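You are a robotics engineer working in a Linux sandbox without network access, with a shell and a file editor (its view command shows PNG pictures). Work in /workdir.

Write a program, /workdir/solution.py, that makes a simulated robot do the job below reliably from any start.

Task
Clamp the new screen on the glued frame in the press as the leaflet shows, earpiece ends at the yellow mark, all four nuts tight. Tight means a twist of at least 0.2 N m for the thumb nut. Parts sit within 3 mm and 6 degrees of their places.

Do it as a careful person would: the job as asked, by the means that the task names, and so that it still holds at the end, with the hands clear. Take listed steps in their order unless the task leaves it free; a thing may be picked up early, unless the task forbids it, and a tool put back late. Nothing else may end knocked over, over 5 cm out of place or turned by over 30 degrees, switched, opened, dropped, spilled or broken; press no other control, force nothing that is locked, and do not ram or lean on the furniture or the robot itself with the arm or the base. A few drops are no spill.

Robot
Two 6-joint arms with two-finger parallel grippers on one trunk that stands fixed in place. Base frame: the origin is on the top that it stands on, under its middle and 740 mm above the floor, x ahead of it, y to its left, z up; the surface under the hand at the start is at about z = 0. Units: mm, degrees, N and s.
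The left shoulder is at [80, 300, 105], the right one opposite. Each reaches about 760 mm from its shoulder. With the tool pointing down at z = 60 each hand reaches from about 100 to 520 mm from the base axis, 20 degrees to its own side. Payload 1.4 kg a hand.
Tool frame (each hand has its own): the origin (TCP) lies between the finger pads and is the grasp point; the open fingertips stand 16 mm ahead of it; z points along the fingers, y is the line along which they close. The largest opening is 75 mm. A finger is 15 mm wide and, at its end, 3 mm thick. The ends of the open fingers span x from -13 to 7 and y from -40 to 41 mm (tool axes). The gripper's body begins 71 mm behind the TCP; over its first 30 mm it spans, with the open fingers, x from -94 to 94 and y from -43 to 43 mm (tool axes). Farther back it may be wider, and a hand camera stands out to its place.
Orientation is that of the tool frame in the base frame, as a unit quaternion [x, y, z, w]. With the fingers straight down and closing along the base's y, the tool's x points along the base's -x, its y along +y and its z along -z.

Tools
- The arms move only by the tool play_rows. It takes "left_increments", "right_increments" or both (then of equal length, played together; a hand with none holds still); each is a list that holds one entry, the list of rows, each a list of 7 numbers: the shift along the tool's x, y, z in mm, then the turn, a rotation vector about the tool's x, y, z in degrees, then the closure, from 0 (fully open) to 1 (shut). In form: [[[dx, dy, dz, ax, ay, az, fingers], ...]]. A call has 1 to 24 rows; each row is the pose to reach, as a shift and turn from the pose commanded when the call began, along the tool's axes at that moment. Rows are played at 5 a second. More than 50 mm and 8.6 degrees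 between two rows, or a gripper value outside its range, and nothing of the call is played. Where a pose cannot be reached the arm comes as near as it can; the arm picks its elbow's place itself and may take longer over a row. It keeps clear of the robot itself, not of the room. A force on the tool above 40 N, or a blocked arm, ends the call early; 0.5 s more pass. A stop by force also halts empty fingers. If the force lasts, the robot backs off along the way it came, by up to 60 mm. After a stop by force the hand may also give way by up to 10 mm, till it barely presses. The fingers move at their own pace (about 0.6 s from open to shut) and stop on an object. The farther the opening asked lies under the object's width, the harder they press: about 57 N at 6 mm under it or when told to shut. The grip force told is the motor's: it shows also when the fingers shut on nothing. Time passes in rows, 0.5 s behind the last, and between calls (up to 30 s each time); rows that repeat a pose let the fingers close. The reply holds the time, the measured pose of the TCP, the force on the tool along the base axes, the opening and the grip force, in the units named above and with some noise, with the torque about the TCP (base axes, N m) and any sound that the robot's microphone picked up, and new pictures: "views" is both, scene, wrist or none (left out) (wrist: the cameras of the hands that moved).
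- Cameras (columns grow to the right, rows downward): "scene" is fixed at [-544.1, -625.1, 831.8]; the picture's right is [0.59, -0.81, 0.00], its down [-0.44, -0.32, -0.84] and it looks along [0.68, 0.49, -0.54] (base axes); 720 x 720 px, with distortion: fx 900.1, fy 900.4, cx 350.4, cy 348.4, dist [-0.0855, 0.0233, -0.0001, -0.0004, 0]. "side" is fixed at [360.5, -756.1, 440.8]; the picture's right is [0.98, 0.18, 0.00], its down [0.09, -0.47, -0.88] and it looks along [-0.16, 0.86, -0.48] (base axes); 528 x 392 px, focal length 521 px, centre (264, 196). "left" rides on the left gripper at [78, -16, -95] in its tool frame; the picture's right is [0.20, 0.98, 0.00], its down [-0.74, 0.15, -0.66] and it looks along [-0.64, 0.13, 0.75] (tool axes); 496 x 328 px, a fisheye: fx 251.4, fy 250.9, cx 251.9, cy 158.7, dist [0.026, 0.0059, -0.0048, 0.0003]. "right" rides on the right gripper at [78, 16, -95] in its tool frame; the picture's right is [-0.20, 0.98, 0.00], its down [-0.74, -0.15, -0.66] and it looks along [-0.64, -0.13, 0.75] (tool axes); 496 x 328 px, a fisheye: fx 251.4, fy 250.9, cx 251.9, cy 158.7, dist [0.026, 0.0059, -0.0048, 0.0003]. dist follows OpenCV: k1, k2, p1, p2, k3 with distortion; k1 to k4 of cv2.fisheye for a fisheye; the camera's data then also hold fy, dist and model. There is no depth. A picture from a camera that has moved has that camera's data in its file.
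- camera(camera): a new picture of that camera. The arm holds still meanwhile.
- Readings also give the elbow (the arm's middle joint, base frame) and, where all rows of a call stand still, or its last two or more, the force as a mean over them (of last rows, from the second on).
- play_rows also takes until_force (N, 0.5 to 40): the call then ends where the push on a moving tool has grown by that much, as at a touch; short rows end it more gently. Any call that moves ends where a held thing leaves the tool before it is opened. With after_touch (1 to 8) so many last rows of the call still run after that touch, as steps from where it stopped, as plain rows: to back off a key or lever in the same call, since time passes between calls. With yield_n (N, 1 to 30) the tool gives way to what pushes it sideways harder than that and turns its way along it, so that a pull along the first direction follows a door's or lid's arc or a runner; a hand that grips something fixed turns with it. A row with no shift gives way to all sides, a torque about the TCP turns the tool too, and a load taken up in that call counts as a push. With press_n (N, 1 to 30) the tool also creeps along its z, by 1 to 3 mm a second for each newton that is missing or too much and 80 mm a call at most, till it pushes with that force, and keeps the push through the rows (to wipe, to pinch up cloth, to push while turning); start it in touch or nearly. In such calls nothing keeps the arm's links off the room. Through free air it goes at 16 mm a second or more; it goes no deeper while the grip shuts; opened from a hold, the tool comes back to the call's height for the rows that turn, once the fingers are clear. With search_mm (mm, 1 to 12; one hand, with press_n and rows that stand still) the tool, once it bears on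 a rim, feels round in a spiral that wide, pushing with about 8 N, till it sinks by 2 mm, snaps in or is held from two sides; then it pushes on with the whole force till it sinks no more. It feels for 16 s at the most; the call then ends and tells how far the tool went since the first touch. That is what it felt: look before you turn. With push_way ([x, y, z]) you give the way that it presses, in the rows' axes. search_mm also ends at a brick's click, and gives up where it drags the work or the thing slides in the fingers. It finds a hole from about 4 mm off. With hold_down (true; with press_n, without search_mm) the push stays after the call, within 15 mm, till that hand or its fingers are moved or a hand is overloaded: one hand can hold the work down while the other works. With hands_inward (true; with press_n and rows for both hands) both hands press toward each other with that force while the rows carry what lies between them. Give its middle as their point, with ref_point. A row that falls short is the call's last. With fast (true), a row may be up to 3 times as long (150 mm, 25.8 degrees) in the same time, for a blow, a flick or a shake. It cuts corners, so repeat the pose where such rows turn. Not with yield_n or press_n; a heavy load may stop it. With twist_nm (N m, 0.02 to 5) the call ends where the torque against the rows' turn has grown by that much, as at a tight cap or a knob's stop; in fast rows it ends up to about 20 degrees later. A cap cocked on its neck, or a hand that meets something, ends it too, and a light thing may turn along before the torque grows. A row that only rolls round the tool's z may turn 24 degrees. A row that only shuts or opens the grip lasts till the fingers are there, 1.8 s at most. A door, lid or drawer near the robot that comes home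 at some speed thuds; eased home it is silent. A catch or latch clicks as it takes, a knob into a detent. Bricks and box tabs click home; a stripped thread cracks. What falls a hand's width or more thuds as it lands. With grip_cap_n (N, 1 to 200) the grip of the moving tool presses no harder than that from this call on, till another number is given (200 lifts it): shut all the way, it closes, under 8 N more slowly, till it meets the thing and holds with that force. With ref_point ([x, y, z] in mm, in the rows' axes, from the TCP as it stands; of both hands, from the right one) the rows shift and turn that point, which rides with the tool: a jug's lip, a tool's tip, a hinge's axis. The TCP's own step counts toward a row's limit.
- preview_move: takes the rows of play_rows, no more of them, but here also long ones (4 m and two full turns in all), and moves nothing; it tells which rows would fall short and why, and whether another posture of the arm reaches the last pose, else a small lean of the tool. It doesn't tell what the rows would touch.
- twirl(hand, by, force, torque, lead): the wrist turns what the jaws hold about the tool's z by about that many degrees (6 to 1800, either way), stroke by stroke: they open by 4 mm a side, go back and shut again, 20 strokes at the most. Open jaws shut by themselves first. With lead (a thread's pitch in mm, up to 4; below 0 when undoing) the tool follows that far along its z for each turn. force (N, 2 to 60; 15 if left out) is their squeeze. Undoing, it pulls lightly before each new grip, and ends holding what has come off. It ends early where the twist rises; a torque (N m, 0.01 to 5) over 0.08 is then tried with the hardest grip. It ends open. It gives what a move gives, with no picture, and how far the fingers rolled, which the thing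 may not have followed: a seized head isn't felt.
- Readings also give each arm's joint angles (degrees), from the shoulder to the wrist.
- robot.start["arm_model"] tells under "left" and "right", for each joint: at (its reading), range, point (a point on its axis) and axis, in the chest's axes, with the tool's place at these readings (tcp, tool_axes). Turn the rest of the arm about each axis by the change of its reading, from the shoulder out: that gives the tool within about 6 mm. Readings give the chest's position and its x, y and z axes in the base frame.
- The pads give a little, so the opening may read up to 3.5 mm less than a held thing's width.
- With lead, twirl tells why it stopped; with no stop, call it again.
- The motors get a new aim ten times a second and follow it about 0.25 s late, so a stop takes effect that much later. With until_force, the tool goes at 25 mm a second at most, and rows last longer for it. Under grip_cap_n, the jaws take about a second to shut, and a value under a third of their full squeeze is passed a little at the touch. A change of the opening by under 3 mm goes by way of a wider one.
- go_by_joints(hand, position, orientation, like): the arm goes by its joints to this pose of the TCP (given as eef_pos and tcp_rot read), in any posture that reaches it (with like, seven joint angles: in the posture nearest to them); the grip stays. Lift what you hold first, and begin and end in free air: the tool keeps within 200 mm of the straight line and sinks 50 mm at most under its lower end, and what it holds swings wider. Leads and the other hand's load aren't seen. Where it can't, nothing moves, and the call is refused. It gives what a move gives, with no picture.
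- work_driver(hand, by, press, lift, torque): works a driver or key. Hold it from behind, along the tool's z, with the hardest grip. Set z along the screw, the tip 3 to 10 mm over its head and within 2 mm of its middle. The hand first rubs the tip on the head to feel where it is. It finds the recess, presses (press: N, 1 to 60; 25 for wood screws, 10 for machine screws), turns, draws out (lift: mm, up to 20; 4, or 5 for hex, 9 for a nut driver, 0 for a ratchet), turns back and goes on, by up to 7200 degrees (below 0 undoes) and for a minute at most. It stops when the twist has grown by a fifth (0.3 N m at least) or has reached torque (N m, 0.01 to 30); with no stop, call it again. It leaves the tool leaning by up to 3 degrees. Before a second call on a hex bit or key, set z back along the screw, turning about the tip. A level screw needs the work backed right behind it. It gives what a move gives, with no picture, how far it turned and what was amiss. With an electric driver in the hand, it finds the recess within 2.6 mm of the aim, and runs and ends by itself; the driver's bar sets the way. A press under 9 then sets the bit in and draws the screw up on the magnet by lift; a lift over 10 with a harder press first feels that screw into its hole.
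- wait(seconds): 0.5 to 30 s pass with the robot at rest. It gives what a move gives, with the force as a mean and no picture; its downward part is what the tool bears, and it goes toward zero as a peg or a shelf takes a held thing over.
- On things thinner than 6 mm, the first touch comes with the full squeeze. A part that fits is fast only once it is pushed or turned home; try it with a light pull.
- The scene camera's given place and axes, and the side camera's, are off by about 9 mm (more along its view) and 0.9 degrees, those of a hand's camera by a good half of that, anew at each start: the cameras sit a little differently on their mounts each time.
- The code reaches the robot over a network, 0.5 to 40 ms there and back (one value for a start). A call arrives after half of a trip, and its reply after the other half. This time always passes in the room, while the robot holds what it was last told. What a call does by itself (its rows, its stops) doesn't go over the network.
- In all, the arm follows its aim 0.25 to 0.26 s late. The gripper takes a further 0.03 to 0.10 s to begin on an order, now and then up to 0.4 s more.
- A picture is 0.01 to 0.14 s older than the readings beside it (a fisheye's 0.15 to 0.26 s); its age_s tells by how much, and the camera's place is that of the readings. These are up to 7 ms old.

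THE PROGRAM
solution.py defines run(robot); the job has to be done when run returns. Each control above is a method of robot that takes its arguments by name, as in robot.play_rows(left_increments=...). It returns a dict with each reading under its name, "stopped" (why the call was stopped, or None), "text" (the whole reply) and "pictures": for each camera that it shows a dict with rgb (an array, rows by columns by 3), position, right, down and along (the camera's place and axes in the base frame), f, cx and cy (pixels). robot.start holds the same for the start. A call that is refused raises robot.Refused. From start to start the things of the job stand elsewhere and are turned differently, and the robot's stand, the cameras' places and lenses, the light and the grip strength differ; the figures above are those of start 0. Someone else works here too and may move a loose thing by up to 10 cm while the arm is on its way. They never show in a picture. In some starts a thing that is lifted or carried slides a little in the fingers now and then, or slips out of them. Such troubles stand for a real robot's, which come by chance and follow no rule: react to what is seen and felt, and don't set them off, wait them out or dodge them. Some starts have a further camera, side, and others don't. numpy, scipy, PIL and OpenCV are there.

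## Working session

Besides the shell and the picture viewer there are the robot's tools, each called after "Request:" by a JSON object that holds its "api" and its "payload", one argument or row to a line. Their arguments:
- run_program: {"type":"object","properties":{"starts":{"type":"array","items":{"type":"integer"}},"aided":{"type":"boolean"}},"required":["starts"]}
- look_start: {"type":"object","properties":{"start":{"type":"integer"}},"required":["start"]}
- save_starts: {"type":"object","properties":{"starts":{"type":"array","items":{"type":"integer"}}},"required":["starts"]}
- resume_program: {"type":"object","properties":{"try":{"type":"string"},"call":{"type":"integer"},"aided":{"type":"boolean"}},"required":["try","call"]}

Start 0 reads:
t: 0.0
left_eef_pos: [396.3, 295.9, 121.3]
left_tcp_rot: [0.0, 1.0, -0.004, -0.003]
left_ft_force: [0.3, -0.2, 0.6]
left_ft_torque: [-0.01, -0.03, -0.01]
left_gripper_width: 75.0
left_grasp_force: 0.1
left_joint angles: [0.5, 24.7, 0.0, 75.3, 80.4, 89.6, 0.4]
left_elbow: [190.0, 300.3, 348.3]
right_eef_pos: [396.5, -295.6, 124.3]
right_tcp_rot: [0.0, 1.0, 0.003, -0.009]
right_ft_force: [0.2, -1.0, 0.0]
right_ft_torque: [0.0, 0.0, 0.0]
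right_gripper_width: 75.1
right_grasp_force: 0.1
right_joint angles: [0.5, 25.4, 0.0, 73.8, 81.8, 89.6, 0.5]
right_elbow: [193.9, -300.1, 343.6]
chest position: [-0.0, 0.0, 104.9]
chest axes: [[1.0, 0.0, 0.0], [0.0, 1.0, 0.0], [0.0, 0.0, 1.0]]
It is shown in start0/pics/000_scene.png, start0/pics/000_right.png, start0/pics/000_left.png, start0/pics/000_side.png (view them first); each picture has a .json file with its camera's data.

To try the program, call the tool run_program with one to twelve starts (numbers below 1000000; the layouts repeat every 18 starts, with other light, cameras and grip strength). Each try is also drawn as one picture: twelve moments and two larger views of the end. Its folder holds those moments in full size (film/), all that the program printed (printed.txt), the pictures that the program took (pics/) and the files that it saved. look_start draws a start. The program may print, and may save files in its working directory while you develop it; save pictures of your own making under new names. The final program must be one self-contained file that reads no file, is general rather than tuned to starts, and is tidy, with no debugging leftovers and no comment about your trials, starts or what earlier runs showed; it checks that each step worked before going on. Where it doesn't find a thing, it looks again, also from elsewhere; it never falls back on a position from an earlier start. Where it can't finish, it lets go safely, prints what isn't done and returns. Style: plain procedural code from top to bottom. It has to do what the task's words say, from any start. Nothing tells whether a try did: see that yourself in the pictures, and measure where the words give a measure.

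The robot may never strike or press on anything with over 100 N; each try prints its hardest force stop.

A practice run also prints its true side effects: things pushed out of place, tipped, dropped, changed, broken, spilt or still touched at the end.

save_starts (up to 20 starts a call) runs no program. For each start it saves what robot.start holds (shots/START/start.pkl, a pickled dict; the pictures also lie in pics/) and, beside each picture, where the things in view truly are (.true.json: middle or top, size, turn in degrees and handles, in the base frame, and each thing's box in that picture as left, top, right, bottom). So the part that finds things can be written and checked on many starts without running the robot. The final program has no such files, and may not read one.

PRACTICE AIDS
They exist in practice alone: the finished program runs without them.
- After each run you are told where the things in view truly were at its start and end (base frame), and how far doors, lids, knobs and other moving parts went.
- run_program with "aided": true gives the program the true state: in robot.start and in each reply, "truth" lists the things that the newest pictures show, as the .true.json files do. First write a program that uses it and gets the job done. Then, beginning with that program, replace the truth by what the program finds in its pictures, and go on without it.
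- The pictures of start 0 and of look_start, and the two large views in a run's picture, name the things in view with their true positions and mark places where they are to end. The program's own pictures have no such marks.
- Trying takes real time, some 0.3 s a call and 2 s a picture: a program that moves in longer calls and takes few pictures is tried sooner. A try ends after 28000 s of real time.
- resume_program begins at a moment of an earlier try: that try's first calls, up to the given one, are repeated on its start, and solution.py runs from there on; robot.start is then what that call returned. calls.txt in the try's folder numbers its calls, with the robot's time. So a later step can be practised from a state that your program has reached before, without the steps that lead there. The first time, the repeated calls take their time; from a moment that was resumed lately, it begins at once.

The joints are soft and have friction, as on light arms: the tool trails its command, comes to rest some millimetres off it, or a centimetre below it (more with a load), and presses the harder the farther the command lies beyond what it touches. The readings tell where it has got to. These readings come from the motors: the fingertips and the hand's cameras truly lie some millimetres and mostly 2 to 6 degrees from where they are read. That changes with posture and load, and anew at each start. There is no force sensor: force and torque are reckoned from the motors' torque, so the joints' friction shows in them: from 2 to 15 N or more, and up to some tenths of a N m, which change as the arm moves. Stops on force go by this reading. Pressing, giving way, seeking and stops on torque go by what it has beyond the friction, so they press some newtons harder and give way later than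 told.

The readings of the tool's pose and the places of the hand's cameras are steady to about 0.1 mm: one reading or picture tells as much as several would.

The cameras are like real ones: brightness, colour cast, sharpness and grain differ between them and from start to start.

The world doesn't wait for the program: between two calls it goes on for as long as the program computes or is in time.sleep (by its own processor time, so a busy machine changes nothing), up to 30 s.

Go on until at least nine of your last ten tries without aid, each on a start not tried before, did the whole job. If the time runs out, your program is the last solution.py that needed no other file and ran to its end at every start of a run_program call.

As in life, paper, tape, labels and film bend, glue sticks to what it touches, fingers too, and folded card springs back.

```bash
cd /workdir; ls -laR . | head -50; cat start0/pics/*.json; nproc; free -g; python3 -c "import cv2, scipy, numpy; print(cv2.__version__, scipy.__version__, numpy.__version__)"; pip list 2>/dev/null
```

```text
.:
total 16
drwxr-xr-x  4 agent agent 4096 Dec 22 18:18 .
drwxr-xr-x 22 root  root  4096 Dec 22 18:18 ..
drwxr-xr-x  2 agent agent 4096 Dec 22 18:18 pics
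drwxr-xr-x  3 agent agent 4096 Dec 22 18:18 start0

./pics:
total 8
drwxr-xr-x 2 agent agent 4096 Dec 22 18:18 .
drwxr-xr-x 4 agent agent 4096 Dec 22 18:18 ..

./start0:
total 12
drwxr-xr-x 3 agent agent 4096 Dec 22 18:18 .
drwxr-xr-x 4 agent agent 4096 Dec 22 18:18 ..
drwxr-xr-x 2 agent agent 4096 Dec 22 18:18 pics

./start0/pics:
total 1364
drwxr-xr-x 2 agent agent   4096 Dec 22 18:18 .
drwxr-xr-x 3 agent agent   4096 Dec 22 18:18 ..
-rw-r--r-- 1 agent agent    269 Jan  1  1970 000_left.json
-rw-r--r-- 1 agent agent 211274 Jan  1  1970 000_left.png
-rw-r--r-- 1 agent agent    271 Jan  1  1970 000_right.json
-rw-r--r-- 1 agent agent 194170 Jan  1  1970 000_right.png
-rw-r--r-- 1 agent agent    277 Jan  1  1970 000_scene.json
-rw-r--r-- 1 agent agent 656283 Jan  1  1970 000_scene.png
-rw-r--r-- 1 agent agent    194 Jan  1  1970 000_side.json
-rw-r--r-- 1 agent agent 300386 Jan  1  1970 000_side.png
{"position": [318.8, 280.1, 217.0], "right": [-0.2025, 0.9793, -0.0053], "down": [0.7436, 0.1573, 0.6499], "along": [0.6372, 0.1276, -0.76], "f": 251.4, "cx": 251.9, "cy": 158.7, "fy": 250.9, "dist": [0.026, 0.0059, -0.0048, 0.0003], "model": "fisheye", "age_s": 0.229}{"position": [320.1, -279.7, 221.1], "right": [0.203, 0.9792, 0.0033], "down": [0.7498, -0.1576, 0.6427], "along": [0.6297, -0.1279, -0.7662], "f": 251.4, "cx": 251.9, "cy": 158.7, "fy": 250.9, "dist": [0.026, 0.0059, -0.0048, 0.0003], "model": "fisheye", "age_s": 0.218}{"position": [-544.1, -625.1, 831.8], "right": [0.5882, -0.8087, 0.0], "down": [-0.4392, -0.3194, -0.8397], "along": [0.6791, 0.4939, -0.5431], "f": 900.1, "cx": 350.4, "cy": 348.4, "fy": 900.4, "dist": [-0.0855, 0.0233, -0.0001, -0.0004, 0], "model": "radial", "age_s": 0.052}{"position": [360.5, -756.1, 440.8], "right": [0.9833, 0.182, 0.0], "down":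 [0.0872, -0.4715, -0.8776], "along": [-0.1597, 0.8629, -0.4795], "f": 520.8, "cx": 264.0, "cy": 196.0, "age_s": 0.068}2
               total        used        free      shared  buff/cache   available
Mem:               3           0           3           0           0           3
Swap:              0           0           0
4.12.0 1.16.1 2.3.5
```

View /workdir/start0/pics/000_scene.png

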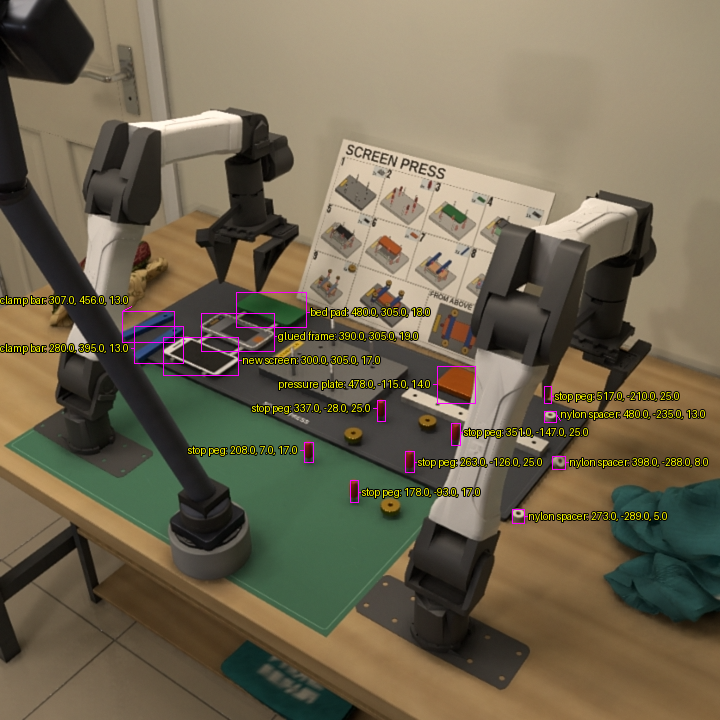

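View /workdir/start0/pics/000_right.png

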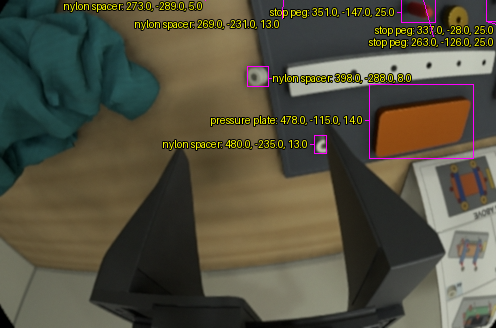

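View /workdir/start0/pics/000_left.png

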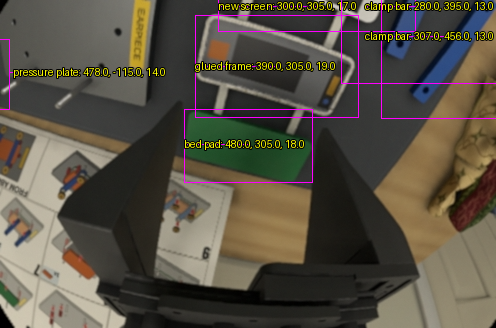

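View /workdir/start0/pics/000_side.png

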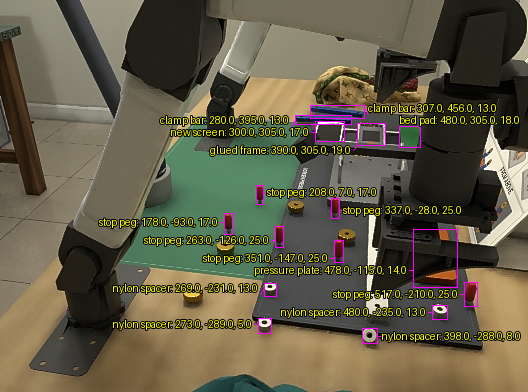

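Request:
{"api": "save_starts", "payload": {
  "starts": [0,1,2,3,4,5,6,7,8,9,10,11,12,13,14,15,16,17]
}}

```text
shots/0: start.pkl, pics/000_scene.true.json, pics/000_right.true.json, pics/000_left.true.json, pics/000_side.true.json
shots/1: start.pkl, pics/000_scene.true.json, pics/000_right.true.json, pics/000_left.true.json, pics/000_side.true.json
shots/2: start.pkl, pics/000_scene.true.json, pics/000_right.true.json, pics/000_left.true.json, pics/000_side.true.json
shots/3: start.pkl, pics/000_scene.true.json, pics/000_right.true.json, pics/000_left.true.json, pics/000_side.true.json
shots/4: start.pkl, pics/000_scene.true.json, pics/000_right.true.json, pics/000_left.true.json, pics/000_side.true.json
shots/5: start.pkl, pics/000_scene.true.json, pics/000_right.true.json, pics/000_left.true.json, pics/000_side.true.json
shots/6: start.pkl, pics/000_scene.true.json, pics/000_right.true.json, pics/000_left.true.json, pics/000_side.true.json
shots/7: start.pkl, pics/000_scene.true.json, pics/000_right.true.json, pics/000_left.true.json, pics/000_side.true.json
shots/8: start.pkl, pics/000_scene.true.json, pics/000_right.true.json, pics/000_left.true.json, pics/000_side.true.json
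shots/9: start.pkl, pics/000_scene.true.json, pics/000_right.true.json, pics/000_left.true.json, pics/000_side.true.json
shots/10: start.pkl, pics/000_scene.true.json, pics/000_right.true.json, pics/000_left.true.json, pics/000_side.true.json
shots/11: start.pkl, pics/000_scene.true.json, pics/000_right.true.json, pics/000_left.true.json, pics/000_side.true.json
shots/12: start.pkl, pics/000_scene.true.json, pics/000_right.true.json, pics/000_left.true.json, pics/000_side.true.json
shots/13: start.pkl, pics/000_scene.true.json, pics/000_right.true.json, pics/000_left.true.json, pics/000_side.true.json
shots/14: start.pkl, pics/000_scene.true.json, pics/000_right.true.json, pics/000_left.true.json, pics/000_side.true.json
shots/15: start.pkl, pics/000_scene.true.json, pics/000_right.true.json, pics/000_left.true.json, pics/000_side.true.json
shots/16: start.pkl, pics/000_scene.true.json, pics/000_right.true.json, pics/000_left.true.json, pics/000_side.true.json
shots/17: start.pkl, pics/000_scene.true.json, pics/000_right.true.json, pics/000_left.true.json, pics/000_side.true.json
```

```bash
cd /workdir; ls -R shots/0; cat shots/0/pics/000_scene.true.json; echo; python3 -c "
import pickle
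d=pickle.load(open('shots/0/start.pkl','rb'))
for k,v in d.items():
    if k=='pictures':
        for c,p in v.items(): print(c,{a:(b if a!='rgb' else b.shape) for a,b in p.items()})
    else: print(k,v)
"
```

```text
shots/0:
pics
start.pkl

shots/0/pics:
000_left.json
000_left.png
000_left.true.json
000_right.json
000_right.png
000_right.true.json
000_scene.json
000_scene.png
000_scene.true.json
000_side.json
000_side.png
000_side.true.json
{"time_s": 0.0, "things": [{"name": "bed pad", "centre": [480.0, 305.0, 18.0], "size": [124.0, 58.0, 6.0], "yaw": -90.0, "tilt": 0, "foot_top_z": [15.0, 21.0], "box": [236, 292, 306, 327]}, {"name": "glued frame", "centre": [390.0, 305.0, 19.0], "size": [124.0, 58.0, 7.0], "yaw": -90.0, "tilt": 0, "foot_top_z": [15.0, 22.0], "box": [201, 313, 274, 351]}, {"name": "new screen", "centre": [300.0, 305.0, 17.0], "size": [124.0, 58.0, 4.0], "yaw": -90.0, "tilt": 0, "foot_top_z": [15.0, 19.0], "box": [163, 337, 238, 375]}, {"name": "pressure plate", "centre": [478.0, -115.0, 14.0], "size": [124.0, 58.0, 12.0], "yaw": -90.0, "tilt": 0, "foot_top_z": [8.0, 20.0], "box": [437, 366, 475, 403]}, {"name": "stop peg", "centre": [337.0, -28.0, 25.0], "size": [12.0, 12.0, 34.0], "yaw": -160.0, "tilt": 0, "foot_top_z": [8.0, 42.0], "box": [377, 400, 385, 421]}, {"name": "stop peg", "centre": [351.0, -147.0, 25.0], "size": [12.0, 12.0, 34.0], "yaw": -113.0, "tilt": 0, "foot_top_z": [8.0, 42.0], "box": [451, 423, 460, 445]}, {"name": "stop peg", "centre": [208.0, 7.0, 17.0], "size": [12.0, 12.0, 34.0], "yaw": 147.0, "tilt": 0, "foot_top_z": [0.0, 34.0], "box": [304, 442, 313, 462]}, {"name": "stop peg", "centre": [517.0, -210.0, 25.0], "size": [12.0, 12.0, 34.0], "yaw": 161.0, "tilt": 0, "foot_top_z": [8.0, 42.0], "box": [544, 386, 551, 403]}, {"name":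 "stop peg", "centre": [178.0, -93.0, 17.0], "size": [12.0, 12.0, 34.0], "yaw": 60.0, "tilt": 0, "foot_top_z": [0.0, 34.0], "box": [350, 480, 358, 502]}, {"name": "stop peg", "centre": [263.0, -126.0, 25.0], "size": [12.0, 12.0, 34.0], "yaw": 108.0, "tilt": 0, "foot_top_z": [8.0, 42.0], "box": [405, 451, 414, 472]}, {"name": "clamp bar", "centre": [280.0, 395.0, 13.0], "size": [18.0, 128.0, 10.0], "yaw": -88.0, "tilt": 0, "foot_top_z": [8.0, 18.0], "box": [134, 326, 183, 363]}, {"name": "clamp bar", "centre": [307.0, 456.0, 13.0], "size": [18.0, 128.0, 10.0], "yaw": 80.0, "tilt": 0, "foot_top_z": [8.0, 18.0], "box": [122, 311, 174, 342]}, {"name": "nylon spacer", "centre": [480.0, -235.0, 13.0], "size": [16.0, 16.0, 9.0], "yaw": -45.0, "tilt": 0, "foot_top_z": [8.0, 17.0], "box": [544, 411, 556, 422]}, {"name": "nylon spacer", "centre": [273.0, -289.0, 5.0], "size": [16.0, 16.0, 9.0], "yaw": 43.0, "tilt": 0, "foot_top_z": [0.0, 9.0], "box": [512, 509, 524, 523]}, {"name": "nylon spacer", "centre": [269.0, -231.0, 13.0], "size": [16.0, 16.0, 9.0], "yaw": -145.0, "tilt": 0, "foot_top_z": [8.0, 17.0]}, {"name": "nylon spacer", "centre": [398.0, -288.0, 8.0], "size": [16.0, 16.0, 9.0], "yaw": -1.0, "tilt": 43, "foot_top_z": [-2.0, 19.0], "box": [552, 456, 565, 469]}]}
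stopped None
text t: 0.0
left_eef_pos: [396.3, 295.9, 121.3]
left_tcp_rot: [0.0, 1.0, -0.004, -0.003]
left_ft_force: [0.3, -0.2, 0.6]
left_ft_torque: [-0.01, -0.03, -0.01]
left_gripper_width: 75.0
left_grasp_force: 0.1
left_joint angles: [0.5, 24.7, 0.0, 75.3, 80.4, 89.6, 0.4]
left_elbow: [190.0, 300.3, 348.3]
right_eef_pos: [396.5, -295.6, 124.3]
right_tcp_rot: [0.0, 1.0, 0.003, -0.009]
right_ft_force: [0.2, -1.0, 0.0]
right_ft_torque: [0.0, 0.0, 0.0]
right_gripper_width: 75.1
right_grasp_force: 0.1
right_joint angles: [0.5, 25.4, 0.0, 73.8, 81.8, 89.6, 0.5]
right_elbow: [193.9, -300.1, 343.6]
chest position: [-0.0, 0.0, 104.9]
chest axes: [[1.0, 0.0, 0.0], [0.0, 1.0, 0.0], [0.0, 0.0, 1.0]]
t 0.0
left_eef_pos [396.3, 295.9, 121.3]
left_tcp_rot [0.0, 1.0, -0.004, -0.003]
left_ft_force [0.3, -0.2, 0.6]
left_ft_torque [-0.01, -0.03, -0.01]
left_gripper_width 75.0
left_grasp_force 0.1
left_joint angles [0.5, 24.7, 0.0, 75.3, 80.4, 89.6, 0.4]
left_elbow [190.0, 300.3, 348.3]
right_eef_pos [396.5, -295.6, 124.3]
right_tcp_rot [0.0, 1.0, 0.003, -0.009]
right_ft_force [0.2, -1.0, 0.0]
right_ft_torque [0.0, 0.0, 0.0]
right_gripper_width 75.1
right_grasp_force 0.1
right_joint angles [0.5, 25.4, 0.0, 73.8, 81.8, 89.6, 0.5]
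right_elbow [193.9, -300.1, 343.6]
chest position [-0.0, 0.0, 104.9]
chest axes [[1.0, 0.0, 0.0], [0.0, 1.0, 0.0], [0.0, 0.0, 1.0]]
scene {'position': array([-544.1, -625.1,  831.8]), 'right': array([ 0.5882, -0.8087,  0.    ]), 'down': array([-0.4392, -0.3194, -0.8397]), 'along': array([ 0.6791,  0.4939, -0.5431]), 'f': 900.1, 'cx': 350.4, 'cy': 348.4, 'fy': 900.4, 'dist': array([-0.0855,  0.0233, -0.0001, -0.0004,  0.    ]), 'model': 'radial', 'age_s': 0.052, 'rgb': (720, 720, 3)}
right {'position': array([ 320.1, -279.7,  221.1]), 'right': array([0.203 , 0.9792, 0.0033]), 'down': array([ 0.7498, -0.1576,  0.6427]), 'along': array([ 0.6297, -0.1279, -0.7662]), 'f': 251.4, 'cx': 251.9, 'cy': 158.7, 'fy': 250.9, 'dist': array([ 0.026 ,  0.0059, -0.0048,  0.0003]), 'model': 'fisheye', 'age_s': 0.218, 'rgb': (328, 496, 3)}
left {'position': array([318.8, 280.1, 217. ]), 'right': array([-0.2025,  0.9793, -0.0053]), 'down': array([0.7436, 0.1573, 0.6499]), 'along': array([ 0.6372,  0.1276, -0.76  ]), 'f': 251.4, 'cx': 251.9, 'cy': 158.7, 'fy': 250.9, 'dist': array([ 0.026 ,  0.0059, -0.0048,  0.0003]), 'model': 'fisheye', 'age_s': 0.229, 'rgb': (328, 496, 3)}
side {'position': array([ 360.5, -756.1,  440.8]), 'right': array([0.9833, 0.182 , 0.    ]), 'down': array([ 0.0872, -0.4715, -0.8776]), 'along': array([-0.1597,  0.8629, -0.4795]), 'f': 520.8, 'cx': 264.0, 'cy': 196.0, 'age_s': 0.068, 'rgb': (392, 528, 3)}
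arm_model {'left': {'at': [0.47, 24.73, 0.0, 75.33, 80.38, 89.57, 0.44], 'range': [[-148.0, 173.0], [-88.0, 118.0], [0.0, 0.0], [2.0, 175.0], [-88.0, 88.0], [2.0, 178.0], [-118.0, 118.0]], 'point': [[60.0, 300.0, -40.9], [80.0, 299.8, 0.0], [80.0, 299.8, 0.0], [190.4, 298.9, 239.8], [442.1, 296.8, 256.1], [481.1, 296.5, 181.8], [441.3, 296.6, 146.8]], 'axis': [[0.0, 0.0, -1.0], [0.0083, 1.0, 0.0], [0.0, 0.0, 0.0], [0.0083, 1.0, 0.0], [0.0083, 1.0, 0.0], [0.9999, -0.0083, -0.0075], [0.0076, 0.0074, 0.9999]], 'slides': [False, False, False, False, False, False, False], 'tcp': [396.3, 295.7, 16.2], 'tool_axes': [[-1.0, 0.0006, 0.0076], [0.0005, 1.0, -0.0074], [-0.0076, -0.0074, -0.9999]]}, 'right': {'at': [0.5, 25.41, 0.0, 73.75, 81.85, 89.62, 0.49], 'range': [[-148.0, 173.0], [-88.0, 118.0], [0.0, 0.0], [2.0, 175.0], [-88.0, 88.0], [2.0, 178.0], [-118.0, 118.0]], 'point': [[60.0, -300.0, -40.9], [80.0, -299.8, 0.0], [80.0, -299.8, 0.0], [193.3, -298.8, 238.5], [444.7, -296.6, 258.7], [482.9, -296.3, 184.0], [442.8, -296.4, 149.4]], 'axis': [[0.0, 0.0, 1.0], [-0.0087, 1.0, 0.0], [0.0, 0.0, 0.0], [-0.0087, 1.0, 0.0], [-0.0087, 1.0, 0.0], [-0.9998, -0.0087, 0.0176], [-0.0177, 0.0065, -0.9998]], 'slides': [False, False, False, False, False, False, False], 'tcp': [396.5, -295.6, 19.2], 'tool_axes': [[-0.9998, -0.0001, 0.0177], [0.0, 1.0, 0.0065], [-0.0177, 0.0065, -0.9998]]}}
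```

View /workdir/shots/0/pics/000_scene.png

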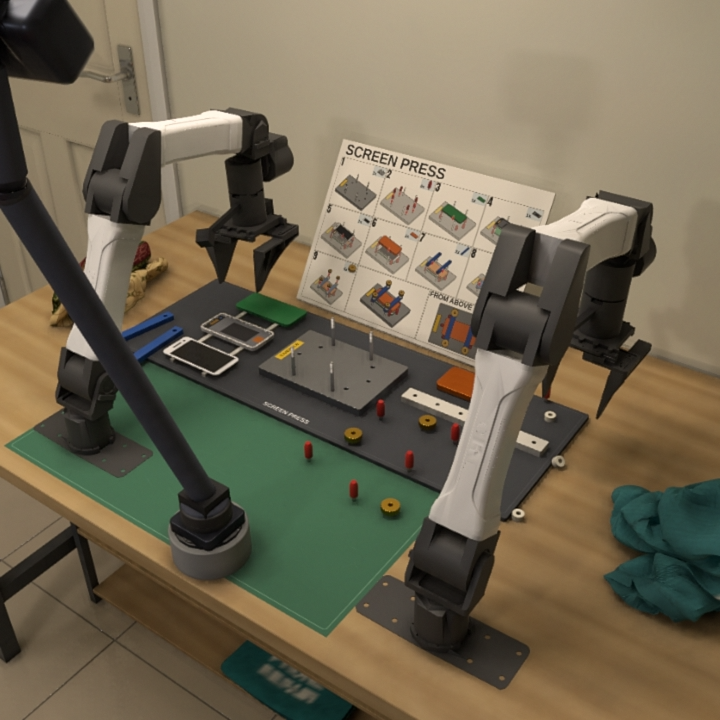

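```bash
cd /workdir; mkdir -p v; python3 -c "
import cv2, numpy as np
for g in range(3):
    ims=[cv2.imread(f'shots/{i}/pics/000_scene.png') for i in range(g*6,g*6+6)]
    print([i.shape for i in ims])
    ims=[cv2.resize(i,(720,720))[80:620] for i in ims]
    cv2.imwrite(f'v/m{g}.png',np.vstack([np.hstack(ims[:3]),np.hstack(ims[3:])]))
"
python3 - <<'E'
import json,glob
for s in range(18):
    th={}
    for f in glob.glob(f'/workdir/shots/{s}/pics/*.true.json'):
        for t in json.load(open(f))['things']:
            th[(t['name'],tuple(t['centre']))]=t
    print('start',s)
    for k in sorted(th): 
        t=th[k]; print('   ',t['name'],t['centre'],t['yaw'],t['tilt'],t['foot_top_z'], {a:b for a,b in t.items() if a not in('name','centre','yaw','tilt','foot_top_z','box','size')} or '')
    if s>3: break
E
```

```text
[(720, 720, 3), (720, 720, 3), (720, 720, 3), (720, 720, 3), (720, 720, 3), (720, 720, 3)]
[(720, 720, 3), (720, 720, 3), (720, 720, 3), (720, 720, 3), (720, 720, 3), (720, 720, 3)]
[(720, 720, 3), (720, 720, 3), (720, 720, 3), (720, 720, 3), (720, 720, 3), (720, 720, 3)]
start 0
    bed pad [480.0, 305.0, 18.0] -90.0 0 [15.0, 21.0] 
    clamp bar [280.0, 395.0, 13.0] -88.0 0 [8.0, 18.0] 
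    clamp bar [307.0, 456.0, 13.0] 80.0 0 [8.0, 18.0] 
    glued frame [390.0, 305.0, 19.0] -90.0 0 [15.0, 22.0] 
    new screen [300.0, 305.0, 17.0] -90.0 0 [15.0, 19.0] 
    nylon spacer [269.0, -231.0, 13.0] -145.0 0 [8.0, 17.0] 
    nylon spacer [273.0, -289.0, 5.0] 43.0 0 [0.0, 9.0] 
    nylon spacer [398.0, -288.0, 8.0] -1.0 43 [-2.0, 19.0] 
    nylon spacer [480.0, -235.0, 13.0] -45.0 0 [8.0, 17.0] 
    pressure plate [478.0, -115.0, 14.0] -90.0 0 [8.0, 20.0] 
    stop peg [178.0, -93.0, 17.0] 60.0 0 [0.0, 34.0] 
    stop peg [208.0, 7.0, 17.0] 147.0 0 [0.0, 34.0] 
    stop peg [263.0, -126.0, 25.0] 108.0 0 [8.0, 42.0] 
    stop peg [337.0, -28.0, 25.0] -160.0 0 [8.0, 42.0] 
    stop peg [351.0, -147.0, 25.0] -113.0 0 [8.0, 42.0] 
    stop peg [517.0, -210.0, 25.0] 161.0 0 [8.0, 42.0] 
start 1
    bed pad [480.0, 305.0, 18.0] -90.0 0 [15.0, 21.0] 
    clamp bar [390.0, 405.0, 13.0] -90.0 0 [8.0, 18.0] 
    clamp bar [390.0, 455.0, 13.0] -90.0 0 [8.0, 18.0] 
    glued frame [390.0, 305.0, 19.0] -90.0 0 [15.0, 22.0] 
    new screen [300.0, 305.0, 17.0] -90.0 0 [15.0, 19.0] 
    nylon spacer [263.0, -221.0, 13.0] -151.0 0 [8.0, 17.0] 
    nylon spacer [317.0, 222.0, 13.0] -2.0 0 [8.0, 17.0] 
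    nylon spacer [459.0, -315.0, 5.0] 16.0 0 [0.0, 9.0] 
    nylon spacer [469.0, -204.0, 13.0] -42.0 0 [8.0, 17.0] 
    pressure plate [478.0, -115.0, 14.0] -90.0 0 [8.0, 20.0] 
    stop peg [174.0, -46.0, 17.0] -38.0 0 [0.0, 34.0] 
    stop peg [210.0, -219.0, 17.0] 74.0 0 [0.0, 34.0] 
    stop peg [256.0, 16.0, 25.0] 66.0 0 [8.0, 42.0] 
    stop peg [337.0, -349.0, 17.0] 22.0 0 [0.0, 34.0] 
    stop peg [372.0, -271.0, 25.0] 37.0 0 [8.0, 42.0] 
    stop peg [403.0, -354.0, 17.0] -125.0 0 [0.0, 34.0] 
start 2
    bed pad [480.0, 305.0, 18.0] -90.0 0 [15.0, 21.0] 
    clamp bar [178.0, 55.0, 5.0] -42.0 0 [0.0, 10.0] 
    clamp bar [390.0, 455.0, 13.0] -90.0 0 [8.0, 18.0] 
    glued frame [390.0, 305.0, 19.0] -90.0 0 [15.0, 22.0] 
    new screen [300.0, 305.0, 17.0] -90.0 0 [15.0, 19.0] 
    nylon spacer [224.0, -86.0, 5.0] -142.0 0 [0.0, 9.0] 
    nylon spacer [245.0, -46.0, 7.0] -91.0 90 [-3.0, 18.0] 
    nylon spacer [266.0, -222.0, 13.0] 52.0 0 [8.0, 17.0] 
    nylon spacer [610.0, -146.0, 5.0] -148.0 0 [0.0, 9.0] 
    pressure plate [478.0, -115.0, 14.0] -90.0 0 [8.0, 20.0] 
    stop peg [365.0, -346.0, 17.0] 24.0 0 [0.0, 34.0] 
    stop peg [376.0, -171.0, 25.0] 6.0 0 [8.0, 42.0] 
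    stop peg [402.0, -275.0, 25.0] 153.0 0 [8.0, 42.0] 
    stop peg [448.0, -241.0, 25.0] -113.0 0 [8.0, 42.0] 
    stop peg [474.0, -278.0, 25.0] -171.0 0 [8.0, 42.0] 
    stop peg [497.0, 144.0, 25.0] -36.0 0 [8.0, 42.0] 
start 3
    bed pad [430.0, 305.0, 18.0] -90.0 0 [15.0, 21.0] 
    clamp bar [340.0, 405.0, 13.0] -90.0 0 [8.0, 18.0] 
    clamp bar [340.0, 455.0, 13.0] -90.0 0 [8.0, 18.0] 
    glued frame [340.0, 305.0, 19.0] -90.0 0 [15.0, 22.0] 
    new screen [250.0, 305.0, 17.0] -90.0 0 [15.0, 19.0] 
    nylon spacer [235.0, -146.0, 13.0] -69.0 0 [8.0, 17.0] 
    nylon spacer [342.0, -302.0, 5.0] 120.0 0 [0.0, 9.0] 
    nylon spacer [452.0, 38.0, 13.0] -26.0 0 [8.0, 17.0] 
    nylon spacer [540.0, -194.0, 5.0] -162.0 0 [0.0, 9.0] 
    pressure plate [448.0, -279.0, 14.0] -51.0 0 [8.0, 20.0] 
    stop peg [129.0, -104.0, 17.0] 173.0 0 [0.0, 34.0] 
    stop peg [218.0, 46.0, 25.0] -4.0 0 [8.0, 42.0] 
    stop peg [221.0, -84.0, 25.0] -97.0 0 [8.0, 42.0] 
    stop peg [332.0, -176.0, 25.0] 25.0 0 [8.0, 42.0] 
    stop peg [431.0, -99.0, 25.0] 107.0 0 [8.0, 42.0] 
    stop peg [438.0, -15.0, 25.0] 109.0 0 [8.0, 42.0] 
start 4
    bed pad [430.0, 355.0, 18.0] -90.0 0 [15.0, 21.0] 
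    clamp bar [340.0, 455.0, 13.0] -90.0 0 [8.0, 18.0] 
    clamp bar [340.0, 505.0, 13.0] -90.0 0 [8.0, 18.0] 
    glued frame [340.0, 355.0, 19.0] -90.0 0 [15.0, 22.0] 
    new screen [250.0, 355.0, 17.0] -90.0 0 [15.0, 19.0] 
    nylon spacer [193.0, -147.0, 7.0] 95.0 90 [-3.0, 18.0] 
    nylon spacer [196.0, -220.0, 5.0] 94.0 0 [0.0, 9.0] 
    nylon spacer [258.0, -172.0, 13.0] -7.0 0 [8.0, 17.0] 
    nylon spacer [327.0, 29.0, 13.0] -90.0 0 [8.0, 17.0] 
    pressure plate [435.0, -241.0, 13.0] 105.0 6 [0.0, 26.0] 
    stop peg [68.0, -170.0, 17.0] 61.0 0 [0.0, 34.0] 
    stop peg [132.0, -47.0, 17.0] -40.0 0 [0.0, 34.0] 
    stop peg [167.0, 162.0, 17.0] -94.0 0 [0.0, 34.0] 
    stop peg [180.0, 49.0, 6.0] 84.0 90 [-1.0, 13.0] 
    stop peg [191.0, -42.0, 17.0] 121.0 0 [0.0, 34.0] 
    stop peg [348.0, -276.0, 17.0] -39.0 0 [0.0, 34.0] 
```

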